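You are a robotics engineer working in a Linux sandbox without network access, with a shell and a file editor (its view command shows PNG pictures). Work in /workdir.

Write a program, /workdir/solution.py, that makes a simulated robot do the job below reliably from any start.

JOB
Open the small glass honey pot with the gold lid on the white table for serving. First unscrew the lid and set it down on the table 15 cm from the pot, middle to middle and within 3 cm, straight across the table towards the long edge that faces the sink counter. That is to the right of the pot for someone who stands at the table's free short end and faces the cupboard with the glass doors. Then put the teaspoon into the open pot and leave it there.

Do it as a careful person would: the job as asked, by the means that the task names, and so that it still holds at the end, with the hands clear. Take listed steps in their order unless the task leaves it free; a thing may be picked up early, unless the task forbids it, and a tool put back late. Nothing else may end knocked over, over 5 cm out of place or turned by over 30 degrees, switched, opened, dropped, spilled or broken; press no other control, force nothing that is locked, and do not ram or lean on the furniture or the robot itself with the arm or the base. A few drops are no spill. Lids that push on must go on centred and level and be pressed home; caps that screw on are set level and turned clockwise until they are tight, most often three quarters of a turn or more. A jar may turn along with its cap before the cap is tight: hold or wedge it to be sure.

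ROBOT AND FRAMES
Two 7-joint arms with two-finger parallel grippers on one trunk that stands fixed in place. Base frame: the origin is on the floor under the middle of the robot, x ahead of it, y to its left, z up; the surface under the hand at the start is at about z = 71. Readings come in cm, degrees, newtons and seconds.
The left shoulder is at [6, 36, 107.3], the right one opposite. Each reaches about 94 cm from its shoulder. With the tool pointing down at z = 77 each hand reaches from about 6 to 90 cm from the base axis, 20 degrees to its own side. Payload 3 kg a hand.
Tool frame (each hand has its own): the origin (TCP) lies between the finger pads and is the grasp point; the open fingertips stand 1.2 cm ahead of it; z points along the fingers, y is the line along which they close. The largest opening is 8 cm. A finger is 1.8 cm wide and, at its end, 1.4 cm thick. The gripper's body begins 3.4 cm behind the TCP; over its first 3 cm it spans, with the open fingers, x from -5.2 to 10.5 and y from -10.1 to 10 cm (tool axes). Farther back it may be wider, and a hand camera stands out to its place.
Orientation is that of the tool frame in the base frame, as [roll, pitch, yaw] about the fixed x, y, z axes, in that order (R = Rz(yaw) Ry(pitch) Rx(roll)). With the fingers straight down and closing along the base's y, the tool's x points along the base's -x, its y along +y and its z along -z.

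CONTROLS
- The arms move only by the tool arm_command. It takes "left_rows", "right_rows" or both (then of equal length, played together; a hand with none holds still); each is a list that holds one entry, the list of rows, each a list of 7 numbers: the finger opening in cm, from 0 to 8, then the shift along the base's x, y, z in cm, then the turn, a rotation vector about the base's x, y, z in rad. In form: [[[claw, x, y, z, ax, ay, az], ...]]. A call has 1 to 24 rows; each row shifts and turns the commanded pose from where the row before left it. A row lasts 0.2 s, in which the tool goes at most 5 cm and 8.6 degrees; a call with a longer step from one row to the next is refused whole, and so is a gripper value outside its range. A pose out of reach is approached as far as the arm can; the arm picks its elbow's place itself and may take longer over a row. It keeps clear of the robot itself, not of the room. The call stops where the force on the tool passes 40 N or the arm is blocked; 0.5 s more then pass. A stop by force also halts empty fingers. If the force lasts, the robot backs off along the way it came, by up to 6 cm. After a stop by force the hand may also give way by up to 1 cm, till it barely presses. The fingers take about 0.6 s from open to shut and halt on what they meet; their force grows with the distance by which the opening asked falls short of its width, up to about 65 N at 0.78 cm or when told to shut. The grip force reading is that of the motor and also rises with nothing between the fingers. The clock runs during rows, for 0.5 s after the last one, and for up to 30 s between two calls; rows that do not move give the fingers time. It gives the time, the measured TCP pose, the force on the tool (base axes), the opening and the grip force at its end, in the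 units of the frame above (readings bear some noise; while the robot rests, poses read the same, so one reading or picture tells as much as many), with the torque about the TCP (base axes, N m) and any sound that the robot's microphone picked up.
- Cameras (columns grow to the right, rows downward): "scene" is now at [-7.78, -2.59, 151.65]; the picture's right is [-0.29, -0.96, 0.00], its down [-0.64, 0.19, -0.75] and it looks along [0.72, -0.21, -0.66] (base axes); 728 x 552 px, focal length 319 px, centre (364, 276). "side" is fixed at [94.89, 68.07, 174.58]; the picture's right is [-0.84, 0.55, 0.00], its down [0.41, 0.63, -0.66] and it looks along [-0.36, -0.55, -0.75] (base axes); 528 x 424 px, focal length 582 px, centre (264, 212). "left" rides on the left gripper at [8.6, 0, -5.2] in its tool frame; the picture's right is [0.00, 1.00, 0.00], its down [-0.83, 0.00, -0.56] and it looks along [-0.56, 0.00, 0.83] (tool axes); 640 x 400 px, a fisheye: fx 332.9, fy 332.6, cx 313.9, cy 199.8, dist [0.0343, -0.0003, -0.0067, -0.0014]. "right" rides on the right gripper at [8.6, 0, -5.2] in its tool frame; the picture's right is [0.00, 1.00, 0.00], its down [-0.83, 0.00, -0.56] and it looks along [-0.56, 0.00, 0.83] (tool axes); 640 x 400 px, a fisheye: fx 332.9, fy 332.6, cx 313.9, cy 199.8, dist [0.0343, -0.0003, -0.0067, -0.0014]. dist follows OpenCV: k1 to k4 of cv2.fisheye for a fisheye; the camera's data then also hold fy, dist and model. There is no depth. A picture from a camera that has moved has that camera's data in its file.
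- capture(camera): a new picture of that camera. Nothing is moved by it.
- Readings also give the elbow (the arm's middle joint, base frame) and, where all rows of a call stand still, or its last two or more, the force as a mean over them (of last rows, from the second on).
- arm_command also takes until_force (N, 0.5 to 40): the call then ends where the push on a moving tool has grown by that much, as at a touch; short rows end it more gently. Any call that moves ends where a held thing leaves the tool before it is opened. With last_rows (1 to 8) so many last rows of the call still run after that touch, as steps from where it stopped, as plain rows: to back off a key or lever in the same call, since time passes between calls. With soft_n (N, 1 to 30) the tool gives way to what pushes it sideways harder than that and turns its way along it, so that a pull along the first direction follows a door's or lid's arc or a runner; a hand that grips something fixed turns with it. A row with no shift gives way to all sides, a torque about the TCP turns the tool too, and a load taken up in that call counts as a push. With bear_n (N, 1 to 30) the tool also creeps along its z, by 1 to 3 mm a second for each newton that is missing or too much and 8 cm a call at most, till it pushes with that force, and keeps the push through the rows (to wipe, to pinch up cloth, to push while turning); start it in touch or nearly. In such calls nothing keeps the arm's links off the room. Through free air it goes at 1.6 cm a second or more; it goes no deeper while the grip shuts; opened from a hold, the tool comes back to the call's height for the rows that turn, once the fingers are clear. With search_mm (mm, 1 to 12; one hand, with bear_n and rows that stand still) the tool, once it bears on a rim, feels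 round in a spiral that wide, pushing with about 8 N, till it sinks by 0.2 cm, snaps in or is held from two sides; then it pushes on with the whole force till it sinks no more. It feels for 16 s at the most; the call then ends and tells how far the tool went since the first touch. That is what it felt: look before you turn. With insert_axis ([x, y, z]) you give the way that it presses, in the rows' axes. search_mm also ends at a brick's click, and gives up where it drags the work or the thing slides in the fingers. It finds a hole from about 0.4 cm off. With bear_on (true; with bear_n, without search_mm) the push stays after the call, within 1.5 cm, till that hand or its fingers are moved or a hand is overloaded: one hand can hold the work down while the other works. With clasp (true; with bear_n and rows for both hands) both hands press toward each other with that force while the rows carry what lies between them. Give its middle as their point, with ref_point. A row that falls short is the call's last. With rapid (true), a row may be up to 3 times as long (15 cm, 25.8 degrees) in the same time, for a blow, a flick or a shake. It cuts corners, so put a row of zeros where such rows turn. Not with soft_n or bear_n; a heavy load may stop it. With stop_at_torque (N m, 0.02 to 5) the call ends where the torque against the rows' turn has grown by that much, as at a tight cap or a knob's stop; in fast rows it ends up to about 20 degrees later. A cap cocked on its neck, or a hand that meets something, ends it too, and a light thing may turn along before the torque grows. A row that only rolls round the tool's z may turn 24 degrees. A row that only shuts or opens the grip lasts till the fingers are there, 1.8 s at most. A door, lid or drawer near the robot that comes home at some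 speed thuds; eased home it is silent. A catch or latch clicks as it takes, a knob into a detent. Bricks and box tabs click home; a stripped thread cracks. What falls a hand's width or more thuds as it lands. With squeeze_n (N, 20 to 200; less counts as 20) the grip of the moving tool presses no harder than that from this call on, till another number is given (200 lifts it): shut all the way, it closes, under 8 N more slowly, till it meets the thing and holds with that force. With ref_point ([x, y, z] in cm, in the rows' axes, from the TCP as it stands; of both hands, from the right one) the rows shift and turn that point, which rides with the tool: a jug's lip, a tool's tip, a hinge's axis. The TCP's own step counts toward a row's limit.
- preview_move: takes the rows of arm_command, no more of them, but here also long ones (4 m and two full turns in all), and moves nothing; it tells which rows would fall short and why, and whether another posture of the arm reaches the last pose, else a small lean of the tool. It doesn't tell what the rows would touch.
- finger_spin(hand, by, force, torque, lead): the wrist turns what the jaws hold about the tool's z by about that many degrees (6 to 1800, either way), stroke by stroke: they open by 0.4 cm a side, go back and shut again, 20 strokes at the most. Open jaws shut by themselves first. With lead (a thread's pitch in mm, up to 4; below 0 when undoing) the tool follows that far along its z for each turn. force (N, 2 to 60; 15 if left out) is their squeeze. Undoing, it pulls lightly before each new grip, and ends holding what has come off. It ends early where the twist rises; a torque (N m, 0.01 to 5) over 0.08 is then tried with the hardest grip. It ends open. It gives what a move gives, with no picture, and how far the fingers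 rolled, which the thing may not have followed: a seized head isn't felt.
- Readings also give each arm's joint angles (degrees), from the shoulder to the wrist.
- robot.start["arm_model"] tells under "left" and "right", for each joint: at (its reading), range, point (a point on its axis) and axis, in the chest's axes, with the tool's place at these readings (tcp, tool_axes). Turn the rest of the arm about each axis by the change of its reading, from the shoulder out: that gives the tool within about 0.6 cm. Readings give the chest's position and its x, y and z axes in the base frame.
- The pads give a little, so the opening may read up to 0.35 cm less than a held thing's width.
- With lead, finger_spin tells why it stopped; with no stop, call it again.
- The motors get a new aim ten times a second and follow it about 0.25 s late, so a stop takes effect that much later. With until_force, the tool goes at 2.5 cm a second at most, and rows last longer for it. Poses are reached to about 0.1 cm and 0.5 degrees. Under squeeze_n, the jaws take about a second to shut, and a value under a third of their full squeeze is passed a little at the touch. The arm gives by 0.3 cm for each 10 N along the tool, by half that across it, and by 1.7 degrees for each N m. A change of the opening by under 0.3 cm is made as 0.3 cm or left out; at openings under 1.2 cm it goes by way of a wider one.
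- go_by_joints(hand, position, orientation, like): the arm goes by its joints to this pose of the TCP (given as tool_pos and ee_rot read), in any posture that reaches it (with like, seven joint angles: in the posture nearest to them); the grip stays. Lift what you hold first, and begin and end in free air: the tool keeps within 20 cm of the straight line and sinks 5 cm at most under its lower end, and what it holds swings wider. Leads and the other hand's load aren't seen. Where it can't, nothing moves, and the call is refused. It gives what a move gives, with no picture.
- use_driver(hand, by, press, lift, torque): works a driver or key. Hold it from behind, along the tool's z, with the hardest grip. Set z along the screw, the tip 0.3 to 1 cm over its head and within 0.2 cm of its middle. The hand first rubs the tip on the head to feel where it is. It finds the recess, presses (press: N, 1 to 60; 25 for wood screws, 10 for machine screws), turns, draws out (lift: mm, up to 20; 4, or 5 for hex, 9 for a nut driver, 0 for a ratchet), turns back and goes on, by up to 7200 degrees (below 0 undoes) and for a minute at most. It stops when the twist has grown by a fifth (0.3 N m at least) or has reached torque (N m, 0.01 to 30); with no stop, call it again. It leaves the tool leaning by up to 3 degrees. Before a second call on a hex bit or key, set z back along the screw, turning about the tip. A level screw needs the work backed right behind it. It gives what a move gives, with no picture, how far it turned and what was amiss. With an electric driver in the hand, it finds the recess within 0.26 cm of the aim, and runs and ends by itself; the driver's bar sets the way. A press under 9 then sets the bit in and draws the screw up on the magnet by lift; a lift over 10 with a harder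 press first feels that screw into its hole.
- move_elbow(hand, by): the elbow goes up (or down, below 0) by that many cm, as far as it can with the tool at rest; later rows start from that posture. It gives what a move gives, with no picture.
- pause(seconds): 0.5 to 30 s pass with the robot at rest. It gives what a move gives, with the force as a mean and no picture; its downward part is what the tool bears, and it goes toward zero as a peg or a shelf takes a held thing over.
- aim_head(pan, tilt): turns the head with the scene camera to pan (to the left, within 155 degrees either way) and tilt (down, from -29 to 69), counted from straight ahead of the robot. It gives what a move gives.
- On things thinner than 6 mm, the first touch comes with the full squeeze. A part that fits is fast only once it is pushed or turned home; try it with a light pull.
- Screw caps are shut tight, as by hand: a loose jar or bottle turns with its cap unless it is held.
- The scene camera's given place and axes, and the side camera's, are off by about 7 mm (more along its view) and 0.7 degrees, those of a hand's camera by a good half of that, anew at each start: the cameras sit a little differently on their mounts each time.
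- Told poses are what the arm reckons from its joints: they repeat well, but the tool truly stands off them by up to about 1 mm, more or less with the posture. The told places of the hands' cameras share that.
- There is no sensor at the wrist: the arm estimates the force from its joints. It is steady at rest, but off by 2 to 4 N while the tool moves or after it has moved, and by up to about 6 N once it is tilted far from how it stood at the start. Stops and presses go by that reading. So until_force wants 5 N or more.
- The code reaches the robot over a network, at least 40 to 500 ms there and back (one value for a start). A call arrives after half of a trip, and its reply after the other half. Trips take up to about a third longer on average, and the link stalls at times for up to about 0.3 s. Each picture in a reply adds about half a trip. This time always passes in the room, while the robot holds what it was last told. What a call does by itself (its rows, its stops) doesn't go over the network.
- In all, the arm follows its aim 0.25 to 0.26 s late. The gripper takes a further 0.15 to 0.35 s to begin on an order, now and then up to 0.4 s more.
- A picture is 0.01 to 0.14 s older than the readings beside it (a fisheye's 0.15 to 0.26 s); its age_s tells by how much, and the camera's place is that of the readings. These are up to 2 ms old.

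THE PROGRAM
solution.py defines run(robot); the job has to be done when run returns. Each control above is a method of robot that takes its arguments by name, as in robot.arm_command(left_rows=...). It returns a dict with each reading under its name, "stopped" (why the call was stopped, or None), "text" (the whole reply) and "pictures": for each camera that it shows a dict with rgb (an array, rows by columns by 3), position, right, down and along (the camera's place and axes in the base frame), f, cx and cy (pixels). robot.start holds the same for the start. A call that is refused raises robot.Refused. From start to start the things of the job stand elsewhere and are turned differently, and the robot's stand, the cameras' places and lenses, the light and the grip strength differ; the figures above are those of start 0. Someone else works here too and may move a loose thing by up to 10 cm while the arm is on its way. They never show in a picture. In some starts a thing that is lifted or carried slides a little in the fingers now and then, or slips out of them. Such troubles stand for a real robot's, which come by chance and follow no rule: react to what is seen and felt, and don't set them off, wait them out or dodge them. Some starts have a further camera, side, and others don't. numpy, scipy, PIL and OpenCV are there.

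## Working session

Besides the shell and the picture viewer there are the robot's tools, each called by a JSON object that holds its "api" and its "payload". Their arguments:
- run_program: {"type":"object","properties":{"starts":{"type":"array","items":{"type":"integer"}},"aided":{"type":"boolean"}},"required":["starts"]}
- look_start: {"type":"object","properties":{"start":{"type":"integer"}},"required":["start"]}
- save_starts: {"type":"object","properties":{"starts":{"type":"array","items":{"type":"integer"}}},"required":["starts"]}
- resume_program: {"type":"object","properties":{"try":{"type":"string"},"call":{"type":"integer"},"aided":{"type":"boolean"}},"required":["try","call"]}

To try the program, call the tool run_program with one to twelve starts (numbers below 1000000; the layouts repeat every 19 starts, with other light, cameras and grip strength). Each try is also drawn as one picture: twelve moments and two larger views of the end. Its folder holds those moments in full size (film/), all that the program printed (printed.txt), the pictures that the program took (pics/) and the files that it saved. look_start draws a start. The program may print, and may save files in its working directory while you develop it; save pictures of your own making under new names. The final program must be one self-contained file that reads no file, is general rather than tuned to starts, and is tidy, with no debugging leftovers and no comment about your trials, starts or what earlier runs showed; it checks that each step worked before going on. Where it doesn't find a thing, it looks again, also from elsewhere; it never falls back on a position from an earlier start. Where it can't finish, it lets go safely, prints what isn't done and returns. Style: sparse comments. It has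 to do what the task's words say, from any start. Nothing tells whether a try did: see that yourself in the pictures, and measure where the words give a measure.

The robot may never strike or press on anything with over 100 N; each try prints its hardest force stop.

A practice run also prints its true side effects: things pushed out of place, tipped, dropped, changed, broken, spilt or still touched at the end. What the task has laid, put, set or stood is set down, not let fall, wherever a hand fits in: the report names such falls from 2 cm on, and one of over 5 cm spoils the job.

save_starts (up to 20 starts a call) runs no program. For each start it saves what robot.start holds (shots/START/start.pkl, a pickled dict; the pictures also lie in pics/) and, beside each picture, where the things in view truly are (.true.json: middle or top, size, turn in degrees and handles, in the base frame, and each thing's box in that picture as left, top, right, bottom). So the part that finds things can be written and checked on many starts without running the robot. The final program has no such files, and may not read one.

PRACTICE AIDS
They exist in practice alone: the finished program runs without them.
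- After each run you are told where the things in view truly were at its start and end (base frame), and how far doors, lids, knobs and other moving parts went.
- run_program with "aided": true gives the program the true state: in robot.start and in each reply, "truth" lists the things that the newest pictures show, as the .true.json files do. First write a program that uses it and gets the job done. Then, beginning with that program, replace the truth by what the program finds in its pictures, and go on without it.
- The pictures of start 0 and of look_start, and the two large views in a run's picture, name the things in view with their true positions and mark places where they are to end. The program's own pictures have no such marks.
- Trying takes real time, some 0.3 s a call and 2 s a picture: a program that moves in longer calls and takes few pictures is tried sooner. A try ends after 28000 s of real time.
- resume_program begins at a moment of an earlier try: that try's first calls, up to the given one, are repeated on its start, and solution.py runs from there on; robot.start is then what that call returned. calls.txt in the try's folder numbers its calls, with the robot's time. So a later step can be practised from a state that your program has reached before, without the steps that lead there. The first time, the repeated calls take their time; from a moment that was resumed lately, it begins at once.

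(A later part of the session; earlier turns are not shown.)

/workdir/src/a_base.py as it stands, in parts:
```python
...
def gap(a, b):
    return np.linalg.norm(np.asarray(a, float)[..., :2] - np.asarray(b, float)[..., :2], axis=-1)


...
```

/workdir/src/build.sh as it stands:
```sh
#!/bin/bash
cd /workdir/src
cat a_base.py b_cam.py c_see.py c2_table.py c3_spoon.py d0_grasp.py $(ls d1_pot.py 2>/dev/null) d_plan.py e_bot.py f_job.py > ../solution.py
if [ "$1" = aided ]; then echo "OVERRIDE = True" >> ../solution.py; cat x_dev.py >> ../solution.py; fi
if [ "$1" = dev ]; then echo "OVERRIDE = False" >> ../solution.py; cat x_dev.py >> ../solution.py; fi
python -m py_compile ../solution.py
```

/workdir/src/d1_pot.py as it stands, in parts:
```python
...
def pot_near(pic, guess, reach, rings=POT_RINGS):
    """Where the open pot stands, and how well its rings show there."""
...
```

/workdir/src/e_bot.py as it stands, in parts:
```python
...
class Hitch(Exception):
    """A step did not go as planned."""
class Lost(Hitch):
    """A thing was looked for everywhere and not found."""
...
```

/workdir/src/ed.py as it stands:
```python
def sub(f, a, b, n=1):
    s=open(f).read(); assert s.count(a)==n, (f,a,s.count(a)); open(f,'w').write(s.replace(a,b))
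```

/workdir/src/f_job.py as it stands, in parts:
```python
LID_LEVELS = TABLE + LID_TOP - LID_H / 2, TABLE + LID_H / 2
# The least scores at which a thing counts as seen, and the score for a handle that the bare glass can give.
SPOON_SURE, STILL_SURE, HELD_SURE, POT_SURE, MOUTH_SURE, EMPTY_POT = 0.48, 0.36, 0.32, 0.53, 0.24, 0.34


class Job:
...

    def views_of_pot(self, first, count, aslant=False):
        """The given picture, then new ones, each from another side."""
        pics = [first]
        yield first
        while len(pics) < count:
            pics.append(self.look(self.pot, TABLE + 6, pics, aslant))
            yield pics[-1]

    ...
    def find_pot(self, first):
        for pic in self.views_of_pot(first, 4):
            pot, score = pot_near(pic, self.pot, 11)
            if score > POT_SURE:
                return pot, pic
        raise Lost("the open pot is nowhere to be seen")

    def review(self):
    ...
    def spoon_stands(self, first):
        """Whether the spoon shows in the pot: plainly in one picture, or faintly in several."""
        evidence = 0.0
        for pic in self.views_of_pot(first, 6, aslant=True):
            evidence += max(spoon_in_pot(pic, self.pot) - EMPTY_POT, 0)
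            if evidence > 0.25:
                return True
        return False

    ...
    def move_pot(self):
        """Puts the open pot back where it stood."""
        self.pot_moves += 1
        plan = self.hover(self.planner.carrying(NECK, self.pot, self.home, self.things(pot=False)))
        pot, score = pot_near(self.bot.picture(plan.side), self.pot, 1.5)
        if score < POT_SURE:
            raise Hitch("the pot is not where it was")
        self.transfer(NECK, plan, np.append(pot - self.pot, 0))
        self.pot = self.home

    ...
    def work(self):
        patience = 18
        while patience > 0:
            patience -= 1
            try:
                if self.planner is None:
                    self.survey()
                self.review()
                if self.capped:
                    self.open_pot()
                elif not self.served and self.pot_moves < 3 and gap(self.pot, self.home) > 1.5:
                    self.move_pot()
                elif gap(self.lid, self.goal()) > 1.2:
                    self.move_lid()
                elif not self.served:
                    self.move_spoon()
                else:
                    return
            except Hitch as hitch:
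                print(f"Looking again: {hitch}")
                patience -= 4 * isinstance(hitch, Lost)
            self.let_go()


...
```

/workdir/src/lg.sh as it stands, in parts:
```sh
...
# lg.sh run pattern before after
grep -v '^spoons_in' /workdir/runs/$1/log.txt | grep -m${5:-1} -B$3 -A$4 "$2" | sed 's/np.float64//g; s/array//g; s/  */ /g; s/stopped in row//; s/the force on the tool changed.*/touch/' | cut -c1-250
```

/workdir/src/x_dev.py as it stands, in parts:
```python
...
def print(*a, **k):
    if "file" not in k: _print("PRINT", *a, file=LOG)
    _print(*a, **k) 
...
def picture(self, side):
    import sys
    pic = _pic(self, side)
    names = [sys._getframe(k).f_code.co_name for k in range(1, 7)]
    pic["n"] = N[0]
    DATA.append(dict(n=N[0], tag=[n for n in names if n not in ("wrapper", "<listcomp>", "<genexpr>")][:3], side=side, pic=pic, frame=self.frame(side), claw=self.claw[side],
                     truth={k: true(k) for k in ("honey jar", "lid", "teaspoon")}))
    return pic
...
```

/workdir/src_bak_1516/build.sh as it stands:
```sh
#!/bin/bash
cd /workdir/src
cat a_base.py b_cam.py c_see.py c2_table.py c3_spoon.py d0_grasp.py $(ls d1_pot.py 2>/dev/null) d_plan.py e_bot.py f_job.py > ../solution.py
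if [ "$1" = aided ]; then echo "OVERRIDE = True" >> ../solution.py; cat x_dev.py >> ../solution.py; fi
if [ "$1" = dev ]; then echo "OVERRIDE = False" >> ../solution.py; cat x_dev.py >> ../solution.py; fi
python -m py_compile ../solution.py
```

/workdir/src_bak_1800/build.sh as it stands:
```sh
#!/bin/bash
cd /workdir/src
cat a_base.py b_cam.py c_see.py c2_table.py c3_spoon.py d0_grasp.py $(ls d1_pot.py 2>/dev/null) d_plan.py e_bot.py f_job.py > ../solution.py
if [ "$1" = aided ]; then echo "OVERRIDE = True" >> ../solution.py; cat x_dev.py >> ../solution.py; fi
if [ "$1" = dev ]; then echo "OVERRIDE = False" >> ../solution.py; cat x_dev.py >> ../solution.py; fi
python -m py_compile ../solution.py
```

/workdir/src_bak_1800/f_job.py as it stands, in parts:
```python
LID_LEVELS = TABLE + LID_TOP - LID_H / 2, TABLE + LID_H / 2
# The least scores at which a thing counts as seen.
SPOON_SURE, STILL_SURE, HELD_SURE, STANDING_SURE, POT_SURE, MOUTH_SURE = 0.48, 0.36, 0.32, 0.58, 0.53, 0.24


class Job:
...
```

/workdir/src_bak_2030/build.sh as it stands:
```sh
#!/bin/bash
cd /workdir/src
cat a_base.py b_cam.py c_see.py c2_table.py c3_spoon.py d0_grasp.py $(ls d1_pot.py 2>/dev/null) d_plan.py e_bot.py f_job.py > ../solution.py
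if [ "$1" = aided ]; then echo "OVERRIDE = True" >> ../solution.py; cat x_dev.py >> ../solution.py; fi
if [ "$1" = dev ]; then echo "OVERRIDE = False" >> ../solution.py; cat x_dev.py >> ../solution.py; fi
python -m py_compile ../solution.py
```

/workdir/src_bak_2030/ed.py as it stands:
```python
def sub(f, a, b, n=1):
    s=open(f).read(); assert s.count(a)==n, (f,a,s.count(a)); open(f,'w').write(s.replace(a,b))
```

```bash
cd /workdir/src && python - <<'E'
from ed import sub
f='f_job.py'
sub(f,'''        for pic in self.views_of_pot(first, 4):
            pot, score = pot_near(pic, self.pot, 11)
            if score > POT_SURE:
                return pot, pic
        raise Lost("the open pot is nowhere to be seen")
''','''        """Where the open pot shows plainly in one picture, or faintly in several that agree; and the last picture."""
        faint = []
        for pic in self.views_of_pot(first, 5):
            pot, score = pot_near(pic, self.pot, 11)
            if score > POT_SURE:
                return pot, pic
            faint += [pot] * bool(score > POT_FAINT)
            agreeing = [place for place in faint if gap(place, pot) < 1]
            if len(agreeing) == 3:
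                return np.mean(agreeing, 0), pic
        raise Lost("the open pot is nowhere to be seen")
''')
sub(f,'''# The least scores at which a thing counts as seen, and the score for a handle that the bare glass can give.
SPOON_SURE, STILL_SURE, HELD_SURE, POT_SURE, MOUTH_SURE, EMPTY_POT = 0.48, 0.36, 0.32, 0.53, 0.24, 0.34
''','''# The least scores at which a thing counts as seen.
SPOON_SURE, STILL_SURE, HELD_SURE, HANDLE_FAINT = 0.48, 0.36, 0.32, 0.34
POT_SURE, POT_FAINT, MOUTH_SURE = 0.53, 0.35, 0.24
''')
sub(f,'- EMPTY_POT, 0)','- HANDLE_FAINT, 0)')
sub(f,'''                else:
                    return
            except Hitch as hitch:''','''                else:
                    return
                self.forget_views()
            except Hitch as hitch:''')
sub(f,'''    def views_of_pot(self''','''    def forget_views(self):
        """Views that have served well may be taken again."""
        self.tried = [plan for plan in self.tried if len(plan.path) > 2]

    def views_of_pot(self''')
sub(f,'''        if score < POT_SURE:
            raise Hitch("the pot is not where it was")''','''        if score < POT_FAINT:
            raise Hitch("the pot is not where it was")''')
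sub(f,'''            faint += [pot] * bool(score > POT_FAINT)
''','''            if score > POT_FAINT:
                faint.append(pot)
''')
sub(f,'if len(agreeing) == 3:','if len(agreeing) >= 3:')
E
./build.sh dev; awk 'length>120' f_job.py
```

```text
(no output)
```

{"api": "run_program", "payload": {"starts": [7007,7008], "aided": true}}

```text
start 7007: the program ran to its end; ended at 224 s after 136 calls; force stops 0; side effects: none; picture: runs/037_start7007/film.png
truly, at the start (base frame, cm): honey jar middle [70.6, -0.2, 75.8], turned -135.0 degrees; lid middle [70.6, -0.2, 80.2], turned -135.0 degrees; teaspoon middle [92.4, -17.3, 71.7], turned 19.0 degrees; honey jar top [70.6, -0.2, 71.4], turned -135.0 degrees
truly, at the end (base frame, cm): honey jar middle [70.6, -0.2, 75.8], turned -135.0 degrees; lid middle [60.3, -10.6, 71.7], turned 107.0 degrees; teaspoon middle [71.2, 1.2, 78.2], turned -106.0 degrees; honey jar top [70.6, -0.2, 71.4], turned -135.0 degrees
Done.

start 7008: the program ran to its end; ended at 321 s after 166 calls; force stops 0; side effects: none; picture: runs/037_start7008/film.png
truly, at the start (base frame, cm): honey jar middle [90.4, 16.4, 75.8], turned -135.0 degrees; lid middle [90.4, 16.4, 80.2], turned -135.0 degrees; work table top [122.7, -42.8, 71.0], turned -135.0 degrees; teaspoon middle [70.4, 11.4, 71.7], turned 76.0 degrees; honey jar top [90.4, 16.4, 71.4], turned -135.0 degrees; plastic cup middle [87.1, -36.2, 76.0], turned -135.0 degrees; plastic cup middle [92.8, -27.7, 76.0], turned -95.0 degrees
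truly, at the end (base frame, cm): honey jar middle [91.6, 16.6, 75.8], turned -117.0 degrees; lid middle [81.0, 5.8, 71.7], turned 118.0 degrees; work table top [122.7, -42.8, 71.0], turned -135.0 degrees; teaspoon middle [92.4, 15.3, 78.2], turned 126.0 degrees; honey jar top [91.6, 16.6, 71.4], turned -117.0 degrees
Done.
```

```bash
cd /workdir/runs/037_start7008 && grep -v '^spoons_in' log.txt | sed 's/np.float64//g; s/array//g; s/  */ /g; s/stopped in row//; s/the force on the tool changed.*/touch/' | cut -c1-230 | sed -n '28,150p'; cd ..; for d in 0[123]*; do s=${d##*start}; if [ $((s%19)) = 16 ] && [ -f $d/log.txt ]; then echo $d $(tail -1 $d/log.txt | cut -c1-90); fi; done
```

```text
opening (3.8s) -> [10.6, 10.8, 10.9]
 20 40s go_by left n [ 73. 12.28 101.02 14.9 86.1 ] w 8.0 F [-0.4 -0.8 3.5] q [ 31. 24. -3. 114. -126. 56. -32.]
 21 40s previ left n6 [ 7
begin (0.0s) -> left cost 10.6 85 [[78.9, 13.3, 89.0, 15.0, 86.0], [81.8, 14.1, 76.5, 15.0, 86.0], [90.2, 16.4, 76.5, 15.0, 86.0], [64.7, -5.1, 76.5, 15.0, 86.0]]
 22 42s arm_c left n6 [78.84 13.39 88.99 15.1 86.1 ] w 8.0 F [-1. -2. 2.7] q [ 28. 45. -4. 98. -130. 57. -25.]
 23 42s captu left
lid_in (0.0s) -> (([90.45, 16.45, 80.22]), ([ 90.4, 16.4, 80.2, -135. , 0. ]))
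 24 45s arm_c left n6 [81.8 14.12 76.55 15.1 86.1 ] w 8.0 F [-0.6 -1.3 3.7] q [ 26. 65. -3. 81. -133. 59. -22.]
 25 45s captu left
lid_in (0.0s) -> (([90.47, 16.41, 80.22]), ([ 90.4, 16.4, 80.2, -135. , 0. ]))
 26 46s arm_c left n2 [84.52 14.9 76.46 14.79 85.7 ] w 8.0 F [-0.7 -2.4 3.8] q [ 24. 68. -3. 74. -133. 55. -24.]
 27 46s captu left
lid_in (0.0s) -> (([90.48, 16.42, 80.22]), ([ 90.4, 16.4, 80.2, -135. , 0. ]))
 28 50s arm_c left n4 [90.22 16.29 76.51 15. 86. ] w 8.0 F [-0.4 -1.5 3.7] q [ 19. 80. -3. 52. -131. 47. -32.]
 29 52s arm_c left n1 [90.22 16.33 76.49 14.9 86.1 ] w 6.9 F [-1.5 -2.3 3.5] q [ 19. 80. -3. 52. -131. 47. -32.]
 30 53s arm_c left n1 [90.2 16.34 76.84 14.9 86. ] w 6.9 F [-1.1 -1.3 0.9] q [ 19. 79. -3. 53. -131. 47. -32.]
 31 58s arm_c left n17 [64.69 -5.17 77.03 15. 85.9 ] w 6.7 F [-0.1 1.2 5.2] q [ 42. 60. 7. 92. -117. 78. -28.]
 32 59s arm_c left n3 [64.69 -5.18 77.01 15.1 86.4 ] w 6.7 F [-3.6 0.9 17.3] q [ 42. 60. 7. 91. -117. 78. -28.]
 33 64s go_by right n [ 64.92 -5.22 100.97 345.12 -25.1 ] w 8.0 F [-1.6 -0.1 1.2] q [ 18. 38. 7. 71. 11. 91. -142.]
 34 64s previ right n8 [ 
begin (0.0s) -> right cost 2.8 168 [[65.0, -5.1, 88.1, -14.9, -25.0], [65.0, -5.1, 81.1, -14.9, -25.0], [65.0, -5.1, 81.1, 45.1, -25.0], [65.0, -5.1, 85.1, 45.1, -25.0], [72.0, -17.2, 84.1, -14.9, -25.0], [72.0, -17.2, 72.6, -14.9
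 35 66s arm_c right n1 [ 65. -5.12 100.98 -15.08 -25. ] w 7.6 F [-1.6 0.9 0.9] q [ 18. 38. 7. 71. 11. 91. -142.]
 36 68s arm_c right n5 [ 65.03 -5.1 88.15 -14.57 -25.1 ] w 7.6 F [-2. 0. 0.3] q [ 19. 46. 6. 77. 11. 78. -146.]
 37 68s captu right
lid_in (0.0s) -> (([66.27, -5.12, 80.22]), ([ 66. , -4.9, 80.2, -117. , 0. ]))
 38 70s arm_c right n2 [ 65.62 -5.11 83.11 -14.98 -25.1 ] w 7.6 F [-1.6 0.1 0.6] q [ 19. 51. 6. 75. 11. 74. -146.]
 39 72s arm_c right n3 [ 65.58 -5.11 81.02 -14.98 -25.1 ] w 7.6 F [-2.1 0.4 0.9] q [ 19. 53. 7. 75. 11. 72. -146.]
 40 74s arm_c right n1 [ 65.59 -4.96 81.12 -15.06 -24.9 ] w 5.76 F [0.4 3.2 0.6] q [ 19. 53. 7. 75. 10. 73. -146.]
 41 77s arm_c right n13 [ 65.73 -5.31 81.16 45.15 -24.9 ] w 5.76 F [3.1 1.2 0.3] q [ 24. 57. 8. 67. -13. 81. -190.]
 42 79s arm_c right n4 [ 65.59 -5.4 81.18 45.11 -25. ] w 5.76 F [ 6.6 2. -16.9] q [ 24. 56. 8. 68. -13. 81. -190.]
pull 20.3
 43 80s arm_c right n3 [ 65.59 -5.37 81.16 45.11 -25.3 ] w 5.76 F [-0.3 -3. 1.5] q [ 24. 57. 8. 67. -13. 82. -190.]
 44 82s arm_c right n1 [ 65.57 -5.28 81.07 45.18 -24.9 ] w 7.64 F [-1.5 -0.3 0.1] q [ 24. 57. 8. 67. -13. 81. -190.]
 45 84s arm_c right n8 [ 65.68 -5.08 81.12 -15.03 -25. ] w 7.64 F [-0.2 -0.3 -0.2] q [ 19. 53. 6. 75. 11. 72. -147.]
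 46 86s arm_c right n1 [ 65.67 -5. 81.16 -14.78 -24.8 ] w 5.82 F [1.3 2.2 0.5] q [ 19. 53. 6. 75. 11. 72. -147.]
 47 90s arm_c right n12 [ 65.76 -5.24 81.22 44.96 -25. ] w 5.82 F [ 3.1 -0.8 -0.5] q [ 23. 57. 9. 66. -14. 82. -190.]
 48 91s arm_c right n4 [ 65.69 -5.29 81.23 45. -25. ] w 5.82 F [ 5.7 1.5 -16.4] q [ 23. 57. 9. 67. -14. 82. -190.]
pull 17.1
 49 93s arm_c right n3 [ 65.74 -5.26 81.21 45.06 -25.3 ] w 5.82 F [-0.1 -2.6 2.1] q [ 23. 58. 9. 66. -14. 82. -190.]
 50 95s arm_c right n1 [ 65.72 -5.25 81.2 45.01 -25.2 ] w 7.62 F [-1.9 -0.2 -1. ] q [ 23. 57. 9. 66. -14. 82. -190.]
 51 98s arm_c right n8 [ 65.6 -5.03 81.17 -14.92 -25. ] w 7.62 F [-2.6 -0.6 0.7] q [ 17. 53. 9. 74. 8. 73. -145.]
 52 100s arm_c right n1 [ 65.6 -5.01 81.16 -14.92 -24.9 ] w 5.8 F [-0.1 0.8 1.3] q [ 17. 53. 9. 75. 8. 73. -145.]
 53 103s arm_c right n13 [ 65.7 -5.33 81.22 45.33 -25.1 ] w 5.8 F [ 0.1 -2.4 1. ] q [ 23. 57. 10. 67. -15. 82. -190.]
 54 105s arm_c right n4 [ 65.63 -5.35 81.21 45.43 -25.3 ] w 5.8 F [ 4.5 -0.2 -14.8] q [ 23. 57. 10. 67. -15. 82. -190.]
pull 15.9
 55 106s arm_c right n3 [ 65.63 -5.31 81.2 45.43 -25.5 ] w 5.8 F [-0.9 -2.8 1.2] q [ 23. 57. 10. 66. -15. 82. -190.]
 56 108s arm_c right n1 [ 65.59 -5.22 81.15 45.36 -25.1 ] w 7.6 F [-2.3 0.5 -0.9] q [ 23. 57. 10. 67. -15. 82. -190.]
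 57 110s arm_c right n8 [ 65.62 -5.13 81.18 -15.17 -25.1 ] w 7.6 F [-1.9 -0.5 -0.7] q [ 18. 53. 8. 74. 10. 73. -146.]
 58 112s arm_c right n1 [ 65.59 -5.04 81.17 -14.92 -25. ] w 5.76 F [ 1.9 3.3 -0.4] q [ 18. 53. 8. 74. 10. 73. -146.]
 59 116s arm_c right n13 [ 65.7 -5.31 81.24 44.95 -25.1 ] w 5.76 F [ 3.4 0.6 -1.1] q [ 23. 57. 10. 67. -15. 82. -189.]
 60 117s arm_c right n4 [ 65.59 -5.4 81.34 44.95 -25.1 ] w 5.76 F [ 6.8 2.7 -16.1] q [ 22. 56. 10. 68. -16. 82. -189.]
pull 17.7
 61 119s arm_c right n3 [ 65.62 -5.33 81.24 45.07 -25.3 ] w 5.76 F [ 3.4 1.8 -2.7] q [ 23. 57. 10. 66. -16. 82. -189.]
 62 120s arm_c right n1 [ 65.57 -5.21 81.35 45.14 -24.9 ] w 7.56 F [-1.3 0.8 -0.8] q [ 22. 57. 11. 67. -15. 82. -189.]
 63 123s arm_c right n8 [ 65.74 -5.15 81.35 -15.36 -25.1 ] w 7.56 F [-1.4 -0.8 0.1] q [ 17. 53. 8. 74. 9. 73. -145.]
 64 125s arm_c right n1 [ 65.68 -5.04 81.28 -15.1 -25.1 ] w 5.82 F [-0.6 1.4 -0.1] q [ 17. 53. 8. 74. 9. 73. -146.]
 65 128s arm_c right n13 [ 65.72 -5.28 81.29 45.33 -24.9 ] w 5.82 F [-0.7 1.8 2.1] q [ 22. 57. 11. 67. -16. 82. -189.]
 66 130s arm_c right n4 [ 65.71 -5.27 82.08 45.28 -24.8 ] w 5.82 F [-2.9 0.6 -0.5] q [ 22. 56. 11. 67. -16. 82. -189.]
pull 2.5
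 67 132s arm_c right n4 [ 65.6 -5.17 83.37 45.22 -25.1 ] w 5.82 F [-2.3 0.4 -0.4] q [ 23. 55. 10. 67. -14. 84. -190.]
 68 133s arm_c right n1 [ 64.93 -5.06 85.08 44.83 -25.2 ] w 5.82 F [-0.7 0.6 -0.8] q [ 23. 52. 10. 69. -14. 84. -189.]
 69 136s arm_c right n9 [ 71.99 -17.22 84.01 -14.67 -25.2 ] w 5.82 F [-3. 1.6 0.3] q [ 9. 56. 6. 64. 7. 82. -154.]
 70 137s arm_c right n5 [ 72.05 -17.17 74.12 -15.06 -24.7 ] w 5.76 F [-1.7 -0.7 1. ] q [ 10. 67. 4. 60. 7. 76. -155.]
 71 142s arm_c right n19 [ 72.04 -17.23 72.61 -15.11 -25.2 ] w 5.76 F [-1.7 -0.2 1.9] q [ 10. 69. 5. 57. 7. 76. -155.] STOP  17 (right hand): touch
 72 143s arm_c right n1 [ 72.04 -17.23 72.61 -15.11 -25.2 ] w 7.56 F [-1.6 -0.2 1.7] q [ 10. 69. 5. 57. 7. 76. -155.]
 73 144s arm_c right n2 [ 72.03 -17.19 74.59 -15.12 -25.1 ] w 7.56 F [-1.7 -0.1 -0.8] q [ 10. 66. 5. 59. 7. 77. -155.]
 74 147s arm_c right n8 [ 71.96 -17.25 101.05 -15.13 -25.1 ] w 7.56 F [-1.7 -1.1 -0.1] q [ 8. 47. 8. 55. 6. 100. -151.]
 75 151s go_by right n [ 40.03 -44.01 105.94 -179.9 -0.2 ] w 7.56 F [ 1.4 -0.2 0.5] q [ -6. -36. -6. 154. -4. 61. -10.]
 76 157s arm_c left n24 [90.28 16.24 77.02 14.91 86.41] w 6.7 F [-3.5 -2.7 6.8] q [ 20. 79. -3. 52. -131. 47. -32.]
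 77 158s arm_c left n1 [90.3 16.26 77.04 14.81 86.21] w 6.7 F [-4.4 -3.1 6.8] q [ 20. 79. -3. 52. -131. 47. -32.]
 78 160s arm_c left n3 [90.29 16.26 77.04 14.9 86.2 ] w 6.7 F [-3.3 -2.6 5.8] q [ 20. 79. -4. 52. -131. 47. -32.] STOP  3 (left hand): touch
 79 162s arm_c left n1 [90.3 16.28 76.91 14.9 85.8 ] w 8.0 F [-1.1 -1.6 4.3] q [ 20. 79. -4. 52. -130. 46. -32.]
 80 164s arm_c left n7 [81.61 13.99 77.63 14.9 85.8 ] w 8.0 F [ 0.7 -2.6 4.2] q [ 28. 63. -6. 83. -131. 57. -22.]
 81 166s arm_c left n7 [ 72.99 12.53 100.97 14.9 85.7 ] w 8.0 F [-0.7 -2.8 3. ] q [ 32. 24. -5. 114. -126. 55. -32.]
 82 170s go_by left n [ 39.99 44.01 106.03 180.2 0.1 ] w 8.0 F [-0.4 1.5 0.9] q [ -6. -35. -7. 154. -4. 62. -10.]
 83 175s go_by left n [ 72.77 13.49 100.99 359.97 15.6 ] w 8.0 F [-1.1 0.4 1.9] q [ 21. 23. -2. 100. -6. 42. -156.]
 84 175s previ left n2 [ 
begin (0.0s) -> left cost 1.5 0 [[88.6, 16.4, 96.7, 0.0, 15.5]]
 85 177s arm_c left n5 [88.52 16.43 96.68 -0.03 15.4 ] w 8.0 F [-0.9 -0.1 0.9] q [ 15. 61. -2. 42. -2. 62. -165.]
 86 177s captu left
lid_in (0.0s) -> (([ 72.32, -17.32, 71.68]), ([ 72.3, -17.3, 71.7, 117. , 0. ]))
pot_near (0.3s) -> ((([91.58, 16.42]), (0.769555443404703)), ([ 91.6, 16.6, 75.8, -117. , 0. ]))
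carrying (0.1s) -> [1.0, 1.1, 1.2]
 87 179s arm_c left n2 [88.5 16.43 98.6 -0.03 15.5 ] w 8.0 F [0. 1.1 0. ] q [ 15. 61. -2. 40. -2. 64. -165.]
 88 182s arm_c left n6 [ 72.79 13.46 101.08 0.08 15.6 ] w 8.0 F [-1. 0.6 0.9] q [ 22. 24. -3. 100. -6. 42. -156.]
 89 184s go_by left n [ 71.95 -17.23 100.99 -14.81 34.8 ] w 8.0 F [-0.5 -1.3 2. ] q [ 27. 48. 21. 68. -46. 41. -129.]
 90 184s previ left n7 [ 
begin (0.0s) -> left cost 1.0 572 [[72.3, -17.3, 82.7, 345.0, 35.0], [72.3, -17.3, 72.7, 345.0, 35.0], [72.3, -17.3, 74.7, 345.0, 35.0], [81.0, 5.8, 74.7, 345.0, 35.0], [81.0, 5.8, 72.7, 345.0, 35.0]]
 91 186s arm_c left n5 [ 72.32 -17.36 82.77 344.75 35.3 ] w 8.0 F [-0.2 -1.6 1.2] q [ 30. 65. 13. 62. -53. 27. -120.]
 92 186s captu left
lid_in (0.0s) -> (([ 72.37, -17.36, 71.68]), ([ 72.3, -17.3, 71.7, 117. , 0. ]))
 93 188s arm_c left n3 [ 72.36 -17.38 74.8 345.16 34.9 ] w 8.0 F [ 0.1 -0.3 2.7] q [ 33. 77. 11. 51. -53. 26. -120.]
 94 192s arm_c left n11 [ 72.39 -17.33 72.64 345.2 34.9 ] w 8.0 F [-0.2 -1.4 2.4] q [ 33. 82. 11. 47. -52. 26. -121.]
 95 194s arm_c left n1 [ 72.39 -17.33 72.62 344.76 34.9 ] w 5.76 F [-0.4 0.5 1.6] q [ 33. 82. 11. 47. -52. 26. -121.]
 96 195s arm_c left n1 [ 72.33 -17.39 74.75 345.3 35.1 ] w 5.76 F [ 0.1 0.1 -0.6] q [ 33. 77. 11. 51. -53. 26. -119.]
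 97 198s arm_c left n9 [ 80.98 5.86 74.82 345.14 35.2 ] w 5.76 F [ 0. -2.6 0.2] q [ 11. 68. 11. 72. -56. 9. -130.]
 98 199s arm_c left n1 [ 81. 5.84 74.2 344.69 34.7 ] w 5.76 F [-0.1 1.5 0.7] q [ 10. 69. 12. 71. -56. 10. -131.]
 99 203s arm_c left n18 [ 81.02 5.86 72.66 345.23 35. ] w 5.76 F [ 0. -0.4 3.3] q [ 12. 71. 10. 69. -56. 9. -129.] STOP  18 (left hand): touch
 100 205s arm_c left n1 [ 81.03 5.86 72.65 345.23 35.1 ] w 7.56 F [ 0. -0.4 3.1] q [ 12. 71. 10. 69. -56. 9. -129.]
 101 206s arm_c left n2 [ 80.98 5.82 74.67 345.28 35.1 ] w 7.56 F [-0.1 -0.5 -0.9] q [ 11. 68. 11. 72. -56. 10. -130.]
 102 209s arm_c left n8 [ 73.77 5.37 100.93 345.18 35.2 ] w 7.56 F [0.3 0.4 3.1] q [ -2. 29. 28. 102. -46. 21. -137.]
 103 211s go_by left n [ 73.21 10.94 100.95 359.93 15.6 ] w 7.56 F [ 0.8 0.2 -1.2] q [ 25. 26. -4. 96. -6. 44. -155.]
 104 211s previ left n1 [
begin (0.0s) -> left cost 0.9 0 [[86.2, 12.9, 96.7, 0.0, 15.5]]
 105 213s arm_c left n1 [ 73.21 10.94 100.95 -0.07 15.5 ] w 7.96 F [ 1.2 -0.1 -1.1] q [ 24. 26. -4. 96. -6. 44. -155.]
 106 214s arm_c left n4 [86.09 12.91 96.67 -0.07 15.4 ] w 7.96 F [-1. 1.9 1.2] q [ 18. 55. -2. 54. -4. 57. -161.]
 107 214s captu left
lid_in (0.0s) -> (([80.92, 5.75, 71.68]), ([ 81. , 5.8, 71.7, 118. , 0. ]))
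pot_near (0.3s) -> ((([91.68, 16.57]), (0.7281786510994545)), ([ 91.6, 16.6, 75.8, -117. , 0. ]))
 108 217s arm_c left n2 [86.14 12.9 98.74 -0.07 15.6 ] w 7.96 F [-0.1 1.3 -0.9] q [ 18. 54. -2. 52. -4. 59. -162.]
 109 219s arm_c left n5 [ 73.14 11.01 100.97 -0.01 15.5 ] w 7.96 F [-1.2 -0.1 1. ] q [ 24. 26. -3. 97. -6. 43. -155.]
 110 224s go_by left n [ 72.33 11.5 100.91 179.87 15.5 ] w 7.96 F [0. 3.1 0.6] q [19. 45. 0. 58. 5. 92. 18.]
 111 224s previ left n1 [
begin (0.0s) -> left cost 0.0 18 [[72.3, 11.5, 90.7, 180.0, 15.5]]
 112 226s arm_c left n3 [ 72.36 11.49 90.86 179.87 15.5 ] w 7.96 F [-0.1 2. 0.2] q [19. 49. 0. 66. 5. 80. 17.]
 113 226s captu left
spoon_near (0.1s) -> ((([70.4 , 11.41, 77. ]), (0.6730312291126598)), ([70.4, 11.4, 71.7, 76. , 0. ]))
spoon_near (0.1s) -> ((([ 86.28, 21.22, 111. ]), (0.40523484426463413)), ([70.4, 11.4, 71.7, 76. , 0. ]))
spoon_near (0.1s) -> ((([ 69.17, 11.01, -102. ]), (0.3200408446260915)), ([70.4, 11.4, 71.7, 76. , 0. ]))
spoon_near (0.1s) -> ((([ 86.38, 20.12, 112. ]), (0.3093745120838533)), ([70.4, 11.4, 71.7, 76. , 0. ]))
 114 229s arm_c left n2 [ 72.39 11.47 92.75 179.87 15.4 ] w 7.96 F [-0.4 1.2 -1.9] q [19. 48. 0. 66. 4. 81. 18.]
 115 230s arm_c left n4 [ 72.36 11.55 100.94 180.15 15.4 ] w 7.96 F [0.1 1. 0. ] q [18. 45. 1. 59. 5. 91. 19.]
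 116 233s go_by left n [ 69.5 7.45 100.92 77.1 35.3 ] w 7.96 F [1.5 1.7 3.8] q [ 39. 38. -8. 75. -28. 81. -63.]
014_start16 END {'honey jar': array([ 90.4, 16.5, 75.8, -135. , 0. ]), 'lid': array([ 80.1,
015_start35 END {'honey jar': array([ 90.5, 16.4, 75.8, -136. , 0. ]), 'lid': array([ 79.5,
016_start35 END {'honey jar': array([ 89.9, 16.4, 75.8, -137. , 0. ]), 'lid': array([ 79. ,
024_start4006 END {'honey jar': array([ 90.4, 16.3, 75.8, -135. , 0. ]), 'lid': array([ 80.2,
037_start7008 END {'honey jar': array([ 91.6, 16.6, 75.8, -117. , 0. ]), 'lid': array([ 81. ,
```

```bash
cd /workdir/runs && grep -B2 "STOP" 0[123]*/log.txt | grep -B2 "STOP" | grep -v "force on the tool changed\|held thing left" | grep "STOP" | sed 's/  */ /g' | cut -c1-260 | head -20; sed -n 36,100p 036_start7007/calls.txt | awk '{printf "%s:%s:%s  ", $1,$2,substr($4,1,4)}'
```

```text
013_start4/log.txt: 70 135s arm_c right n18 [ 59.9 -20.01 72.53 -90.06 -25.1 ] w 5.82 F [ 1.4 -0.2 -0.6] q [ 14. 40. 1. 118. 58. 28. -130.] STOP stopped in row 14 (right hand): the force on the tool passed its limit at 40 N (the readings are from after th
014_start12/log.txt: 210 355s arm_c left n1 [ 88.96 20.81 72.47 -20.9 20.1 ] w 2.0 F [ 0.3 -1.4 -1.3] q [ 0. 86. 23. 39. -26. 39. -185.] STOP stopped in row 1 (left hand): the force on the tool passed its limit at 40 N (the readings are from after the 
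014_start13/log.txt: 175 289s arm_c left n1 [ 84.4 17.46 72.55 105.03 -19.6 ] w 1.95 F [-1.7 -0.4 0.7] q [ 7. 77. 7. 48. 15. 48. -76.] STOP stopped in row 1 (left hand): the force on the tool passed its limit at 40 N (the readings are from after the 
015_start29/log.txt: 96 167s arm_c left n5 [ 69.83 -13.85 72.51 330.03 20. ] w 8.0 F [ 1.5 -0.1 -0.6] q [ 37. 71. 1. 64. -8. 26. -166.] STOP stopped in row 5 (left hand): the force on the tool passed its limit at 40 N (the readings are from after the 
016_start26/log.txt: 71 135s arm_c right n5 [ 63.35 -26.81 78.24 -60.03 -24.94] w 5.8 F [0.3 0. 2.3] q [ -12. 38. 17. 112. 20. 42. -134.] STOP stopped in row 5 (right hand): the force on the tool passed its limit at 53 N (the readings are from after the
024_start4005/log.txt: 103 170s arm_c right n18 [ 88.8 -18.59 72.72 19.37 35. ] w 2.65 F [-1.7 -0.2 0.2] q [ -5. 82. 26. 54. -42. 15. -170.] STOP stopped in row 11 (right hand): the force on the tool passed its limit at 40 N (the readings are from after th
36:57.8:arm_  37:58.0:capt  38:59.3:arm_  39:61.6:arm_  40:63.4:arm_  41:66.5:arm_  42:67.9:arm_  43:69.2:arm_  44:70.3:arm_  45:72.7:arm_  46:74.5:arm_  47:77.6:arm_  48:79.1:arm_  49:80.4:arm_  50:82.1:arm_  51:84.4:arm_  52:86.2:arm_  53:89.5:arm_  54:91.0:arm_  55:92.2:arm_  56:94.8:arm_  57:97.0:arm_  58:99.0:arm_  59:102.5:arm_  60:104.0:arm_  61:105.2:arm_  62:106.9:arm_  63:109.2:arm_  64:111.0:arm_  65:114.3:arm_  66:115.8:arm_  67:117.2:arm_  68:118.1:arm_  69:120.0:arm_  70:121.9:arm_  71:126.0:arm_  72:127.1:arm_  73:128.1:arm_  74:130.2:arm_  75:133.8:go_b  76:135.1:arm_  77:137.0:arm_  78:138.9:arm_  79:142.8:go_b  80:146.4:go_b  81:146.5:prev  82:147.6:arm_  83:148.7:arm_  84:148.9:capt  85:150.3:arm_  86:151.4:arm_  87:153.7:go_b  88:153.8:prev  89:155.5:arm_  90:155.6:capt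  91:158.4:arm_  92:160.9:arm_  93:166.3:go_b  94:166.5:prev  95:168.0:arm_  96:170.4:arm_  97:170.6:capt  98:172.2:arm_  99:172.4:capt  100:173.7:arm_  
```

```bash
cd /workdir/runs && sed -n 100,150p 036_start7007/calls.txt | awk '{printf "%s:%s:%s  ", $1,$2,substr($4,1,4)}'; cat > /workdir/solution.py <<'E'
def run(robot):
    print(robot.start["stopped"], robot.start["right_tool_pos"], robot.start["right_ee_rot"], robot.start["right_gripper_width"])
E
```

```text
100:173.7:arm_  101:176.3:arm_  102:181.4:go_b  103:181.5:prev  104:183.2:arm_  105:184.3:arm_  106:184.5:capt  107:186.1:arm_  108:187.2:arm_  109:189.4:go_b  110:189.6:prev  111:191.8:arm_  112:192.0:capt  113:195.9:arm_  114:197.5:arm_  115:203.4:go_b  116:203.6:prev  117:205.1:arm_  118:207.6:arm_  119:207.8:capt  120:209.2:arm_  121:209.4:capt  122:210.4:arm_  123:213.6:arm_  124:214.9:arm_  125:216.0:arm_  126:218.1:arm_  127:220.5:arm_  128:222.8:arm_  129:222.9:capt  130:224.5:arm_  131:227.0:arm_  132:227.1:capt  133:230.7:arm_  134:231.8:arm_  135:232.9:arm_  136:234.6:arm_  137:239.1:go_b  138:239.3:prev  139:241.0:arm_  140:242.1:arm_  141:242.2:capt  142:243.9:arm_  143:245.0:arm_  144:248.7:go_b  145:248.9:prev  146:249.8:arm_  147:249.9:capt  148:251.2:arm_  149:252.4:arm_  150:254.8:go_b  
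```

{"api": "resume_program", "payload": {"try": "036_start7007", "call": 71}}

```text
start 7007: the program ran to its end; ended at 126 s after 0 calls; force stops 0; side effects: honey jar is still touched; honey jar/cap is still touched; picture: runs/038_start7007/film.png
truly, at the start (base frame, cm): honey jar middle [70.6, -0.2, 75.8], turned -135.0 degrees; lid middle [70.6, -0.2, 80.2], turned -135.0 degrees; teaspoon middle [92.4, -17.3, 71.7], turned 19.0 degrees; honey jar top [70.6, -0.2, 71.4], turned -135.0 degrees
truly, at the end (base frame, cm): honey jar middle [70.6, -0.2, 75.8], turned -135.0 degrees; lid middle [60.0, -10.8, 71.8], turned 166.0 degrees; teaspoon middle [92.4, -17.3, 71.7], turned 19.0 degrees; honey jar top [70.6, -0.2, 71.4], turned -135.0 degrees; funnel middle [113.7, -10.7, 77.2], turned -45.0 degrees
stopped in row 17 (right hand): the force on the tool changed by as much as was asked; the commanded pose now lies on the row's line, as far along as the tool got [60.12, -10.96, 72.51] [-180.0, 25.0, -44.7] 5.77
```

{"api": "resume_program", "payload": {"try": "036_start7007", "call": 123}}

```text
start 7007: the program ran to its end; ended at 214 s after 0 calls; force stops 1, the hardest at 40 N; side effects: none; picture: runs/039_start7007/film.png
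truly, at the start (base frame, cm): honey jar middle [70.6, -0.2, 75.8], turned -135.0 degrees; lid middle [70.6, -0.2, 80.2], turned -135.0 degrees; teaspoon middle [92.4, -17.3, 71.7], turned 19.0 degrees; honey jar top [70.6, -0.2, 71.4], turned -135.0 degrees
truly, at the end (base frame, cm): honey jar middle [70.6, -0.2, 75.8], turned -135.0 degrees; lid middle [60.0, -10.8, 71.7], turned 166.0 degrees; teaspoon middle [90.5, -24.0, 71.7], turned 16.0 degrees; honey jar top [70.6, -0.2, 71.4], turned -135.0 degrees; plastic cup middle [99.6, -40.4, 76.0], turned -95.0 degrees; plastic cup middle [108.8, -35.5, 76.0], turned -55.0 degrees; plastic cup middle [93.9, -48.9, 76.0], turned -135.0 degrees; tumbler middle [113.7, -24.9, 75.6], turned -135.0 degrees; funnel middle [113.7, -10.7, 77.2], turned -45.0 degrees; tumbler middle [121.5, -42.5, 75.6], turned -135.0 degrees; jug middle [111.9, -55.5, 79.7], turned -35.0 degrees; jug lid middle [113.0, -53.9, 88.2], turned -35.0 degrees; measuring jug middle [130.4, -29.5, 78.2], turned -35.0 degrees
stopped in row 13 (right hand): the force on the tool passed its limit at 40 N (the readings are from after the stop); the commanded pose is now the measured one [86.87, -25.42, 72.56] [179.9, -35.1, 17.0] 2.61
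```

```bash
cd /workdir/src && ./build.sh && cp ../solution.py ../solution_clean_2200.py && grep -c "pickle\|truth\|OVERRIDE" ../solution.py; md5sum ../solution.py
```

```text
0
3c7b4e2cfb2e30d41d036220d2c910ab  ../solution.py
```

{"api": "run_program", "payload": {"starts": [8001,8002,8003,8004,8005,8006,8007,8008,8009,8010,8011,8012]}}

```text
start 8001: the program ran to its end; ended at 411 s after 247 calls; force stops 0; side effects: none; picture: runs/040_start8001/film.png
truly, at the start (base frame, cm): honey jar middle [52.7, 4.0, 75.8], turned -135.0 degrees; lid middle [52.7, 4.0, 80.2], turned -135.0 degrees; teaspoon middle [82.0, -3.7, 71.7], turned -124.0 degrees; honey jar top [52.7, 4.0, 71.4], turned -135.0 degrees; plastic cup middle [80.6, -36.8, 76.0], turned -135.0 degrees; plastic cup middle [86.3, -28.3, 76.0], turned -95.0 degrees
truly, at the end (base frame, cm): honey jar middle [52.7, 4.1, 75.8], turned -135.0 degrees; lid middle [41.9, -6.3, 71.7], turned 169.0 degrees; work table top [119.2, -46.3, 71.0], turned -135.0 degrees; teaspoon middle [51.4, 4.2, 78.1], turned 2.0 degrees; honey jar top [52.7, 4.1, 71.4], turned -135.0 degrees
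Looking again: the teaspoon is not where it lay
Done.

start 8002: the program ran to its end; ended at 305 s after 183 calls; force stops 0; side effects: none; picture: runs/040_start8002/film.png
truly, at the start (base frame, cm): honey jar middle [81.2, 11.8, 75.8], turned -135.0 degrees; lid middle [81.2, 11.8, 80.2], turned -135.0 degrees; work table top [122.7, -42.8, 71.0], turned -135.0 degrees; teaspoon middle [91.0, 26.8, 71.7], turned -47.0 degrees; honey jar top [81.2, 11.8, 71.4], turned -135.0 degrees; plastic cup middle [80.8, -29.8, 76.0], turned -135.0 degrees; plastic cup middle [86.4, -21.4, 76.0], turned -95.0 degrees; jug lid middle [99.8, -34.8, 88.2], turned -35.0 degrees; plastic cup middle [95.6, -16.4, 76.0], turned -55.0 degrees
truly, at the end (base frame, cm): honey jar middle [81.3, 11.8, 75.8], turned -135.0 degrees; lid middle [70.9, 0.7, 71.7], turned 163.0 degrees; work table top [122.7, -42.8, 71.0], turned -135.0 degrees; teaspoon middle [82.8, 12.6, 78.3], turned -123.0 degrees; honey jar top [81.3, 11.8, 71.4], turned -135.0 degrees
Looking again: the teaspoon is not where it lay
Done.

start 8003: the program ran to its end; ended at 298 s after 156 calls; force stops 0; side effects: none; picture: runs/040_start8003/film.png
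truly, at the start (base frame, cm): honey jar middle [70.6, -9.4, 75.8], turned -135.0 degrees; lid middle [70.6, -9.4, 80.2], turned -135.0 degrees; work table top [119.2, -46.3, 71.0], turned -135.0 degrees; teaspoon middle [69.1, 10.1, 71.7], turned 106.0 degrees; honey jar top [70.6, -9.4, 71.4], turned -135.0 degrees
truly, at the end (base frame, cm): honey jar middle [70.6, -9.4, 75.8], turned -135.0 degrees; lid middle [59.6, -19.9, 71.7], turned 170.0 degrees; work table top [119.2, -46.3, 71.0], turned -135.0 degrees; teaspoon middle [70.7, -7.8, 78.2], turned -104.0 degrees; honey jar top [70.6, -9.4, 71.4], turned -135.0 degrees
Done.

start 8004: the program ran to its end; ended at 222 s after 133 calls; force stops 0; side effects: none; picture: runs/040_start8004/film.png
truly, at the start (base frame, cm): honey jar middle [85.8, 0.1, 75.8], turned -135.0 degrees; lid middle [85.8, 0.1, 80.2], turned -135.0 degrees; work table top [119.2, -39.2, 71.0], turned -135.0 degrees; teaspoon middle [56.3, 9.2, 71.7], turned 48.0 degrees; honey jar top [85.8, 0.1, 71.4], turned -135.0 degrees
truly, at the end (base frame, cm): honey jar middle [85.7, -0.1, 75.8], turned -137.0 degrees; lid middle [75.0, -10.6, 71.7], turned 141.0 degrees; work table top [119.2, -39.2, 71.0], turned -135.0 degrees; teaspoon middle [86.2, -1.6, 78.2], turned 105.0 degrees; honey jar top [85.7, -0.1, 71.4], turned -137.0 degrees
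Done.

start 8005: the program ran to its end; ended at 264 s after 151 calls; force stops 0; side effects: none; picture: runs/040_start8005/film.png
truly, at the start (base frame, cm): honey jar middle [73.7, 18.2, 75.8], turned -135.0 degrees; lid middle [73.7, 18.2, 80.2], turned -135.0 degrees; teaspoon middle [73.4, -5.1, 71.7], turned -26.0 degrees; honey jar top [73.7, 18.2, 71.4], turned -135.0 degrees
truly, at the end (base frame, cm): honey jar middle [73.6, 18.3, 75.8], turned -135.0 degrees; lid middle [62.9, 7.6, 71.7], turned 164.0 degrees; work table top [126.2, -39.2, 71.0], turned -135.0 degrees; teaspoon middle [74.0, 19.9, 78.2], turned -106.0 degrees; honey jar top [73.6, 18.3, 71.4], turned -135.0 degrees
Done.

start 8006: the program ran to its end; ended at 292 s after 178 calls; force stops 0; side effects: none; picture: runs/040_start8006/film.png
truly, at the start (base frame, cm): honey jar middle [73.1, -15.7, 75.8], turned -135.0 degrees; lid middle [73.1, -15.7, 80.2], turned -135.0 degrees; work table top [119.2, -46.3, 71.0], turned -135.0 degrees; teaspoon middle [75.7, 9.6, 71.7], turned -128.0 degrees; honey jar top [73.1, -15.7, 71.4], turned -135.0 degrees
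truly, at the end (base frame, cm): honey jar middle [73.2, -15.6, 75.8], turned -136.0 degrees; lid middle [62.4, -25.9, 71.7], turned 104.0 degrees; work table top [119.2, -46.3, 71.0], turned -135.0 degrees; teaspoon middle [74.6, -15.3, 78.2], turned -171.0 degrees; honey jar top [73.2, -15.6, 71.4], turned -136.0 degrees
Done.

start 8007: the program ran to its end; ended at 381 s after 233 calls; force stops 0; side effects: none; picture: runs/040_start8007/film.png
truly, at the start (base frame, cm): honey jar middle [78.7, -2.3, 75.8], turned -135.0 degrees; lid middle [78.7, -2.3, 80.2], turned -135.0 degrees; teaspoon middle [79.0, 24.8, 71.7], turned -16.0 degrees; honey jar top [78.7, -2.3, 71.4], turned -135.0 degrees
truly, at the end (base frame, cm): honey jar middle [78.7, -2.4, 75.8], turned -135.0 degrees; lid middle [68.3, -12.9, 71.7], turned 164.0 degrees; teaspoon middle [78.7, -4.0, 78.2], turned 85.0 degrees; honey jar top [78.7, -2.4, 71.4], turned -135.0 degrees
Looking again: the teaspoon is not where it lay
Done.

start 8008: the program ran to its end; ended at 296 s after 169 calls; force stops 0; side effects: none; picture: runs/040_start8008/film.png
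truly, at the start (base frame, cm): honey jar middle [74.3, -11.8, 75.8], turned -135.0 degrees; lid middle [74.3, -11.8, 80.2], turned -135.0 degrees; work table top [122.7, -49.9, 71.0], turned -135.0 degrees; teaspoon middle [82.5, 11.4, 71.7], turned -28.0 degrees; honey jar top [74.3, -11.8, 71.4], turned -135.0 degrees
truly, at the end (base frame, cm): honey jar middle [74.3, -11.8, 75.8], turned -135.0 degrees; lid middle [63.1, -22.4, 71.7], turned 156.0 degrees; work table top [122.7, -49.9, 71.0], turned -135.0 degrees; teaspoon middle [74.2, -13.0, 78.1], turned 81.0 degrees; honey jar top [74.3, -11.8, 71.4], turned -135.0 degrees
Looking again: stopped in row 6 (right hand): the held thing left the tool; the commanded pose is now the measured one
Looking again: the teaspoon is not where it lay
Done.

start 8009: the program ran to its end; ended at 352 s after 211 calls; force stops 0; side effects: none; picture: runs/040_start8009/film.png
truly, at the start (base frame, cm): honey jar middle [85.5, 5.7, 75.8], turned -135.0 degrees; lid middle [85.5, 5.7, 80.2], turned -135.0 degrees; work table top [126.2, -46.3, 71.0], turned -135.0 degrees; teaspoon middle [89.4, -6.3, 71.7], turned 172.0 degrees; honey jar top [85.5, 5.7, 71.4], turned -135.0 degrees
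truly, at the end (base frame, cm): honey jar middle [85.6, 5.7, 75.8], turned -135.0 degrees; lid middle [75.2, -5.0, 71.7], turned 167.0 degrees; work table top [126.2, -46.3, 71.0], turned -135.0 degrees; teaspoon middle [87.1, 4.9, 78.3], turned 138.0 degrees; honey jar top [85.6, 5.7, 71.4], turned -135.0 degrees
Looking again: the teaspoon is not where it lay
Done.

start 8010: the program ran to its end; ended at 264 s after 134 calls; force stops 0; side effects: none; picture: runs/040_start8010/film.png
truly, at the start (base frame, cm): honey jar middle [74.8, -5.4, 75.8], turned -135.0 degrees; lid middle [74.8, -5.4, 80.2], turned -135.0 degrees; work table top [126.2, -39.2, 71.0], turned -135.0 degrees; teaspoon middle [82.6, 31.0, 71.7], turned 70.0 degrees; honey jar top [74.8, -5.4, 71.4], turned -135.0 degrees
truly, at the end (base frame, cm): honey jar middle [74.7, -5.4, 75.8], turned -135.0 degrees; lid middle [64.2, -16.2, 71.7], turned 166.0 degrees; work table top [126.2, -39.2, 71.0], turned -135.0 degrees; teaspoon middle [74.6, -6.9, 78.2], turned 101.0 degrees; honey jar top [74.7, -5.4, 71.4], turned -135.0 degrees
Done.

start 8011: the program ran to its end; ended at 359 s after 190 calls; force stops 0; side effects: none; picture: runs/040_start8011/film.png
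truly, at the start (base frame, cm): honey jar middle [75.0, 24.0, 75.8], turned -135.0 degrees; lid middle [75.0, 24.0, 80.2], turned -135.0 degrees; teaspoon middle [87.7, 18.8, 71.7], turned -58.0 degrees; honey jar top [75.0, 24.0, 71.4], turned -135.0 degrees
truly, at the end (base frame, cm): honey jar middle [74.9, 24.0, 75.8], turned -135.0 degrees; lid middle [64.5, 13.7, 71.7], turned 166.0 degrees; work table top [122.7, -42.8, 71.0], turned -135.0 degrees; teaspoon middle [74.4, 22.7, 78.2], turned 80.0 degrees; honey jar top [74.9, 24.0, 71.4], turned -135.0 degrees
Done.

start 8012: the program ran to its end; ended at 335 s after 180 calls; force stops 0; side effects: none; picture: runs/040_start8012/film.png
truly, at the start (base frame, cm): honey jar middle [75.0, 7.6, 75.8], turned -135.0 degrees; lid middle [75.0, 7.6, 80.2], turned -135.0 degrees; work table top [122.7, -42.8, 71.0], turned -135.0 degrees; teaspoon middle [85.7, 26.0, 71.7], turned -108.0 degrees; honey jar top [75.0, 7.6, 71.4], turned -135.0 degrees; plastic cup middle [81.5, -30.5, 76.0], turned -135.0 degrees; plastic cup middle [87.1, -22.0, 76.0], turned -95.0 degrees
truly, at the end (base frame, cm): honey jar middle [75.0, 7.6, 75.8], turned -135.0 degrees; lid middle [64.5, -3.3, 71.7], turned -136.0 degrees; work table top [122.7, -42.8, 71.0], turned -135.0 degrees; teaspoon middle [75.2, 6.0, 78.2], turned 84.0 degrees; honey jar top [75.0, 7.6, 71.4], turned -135.0 degrees
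Done.
```

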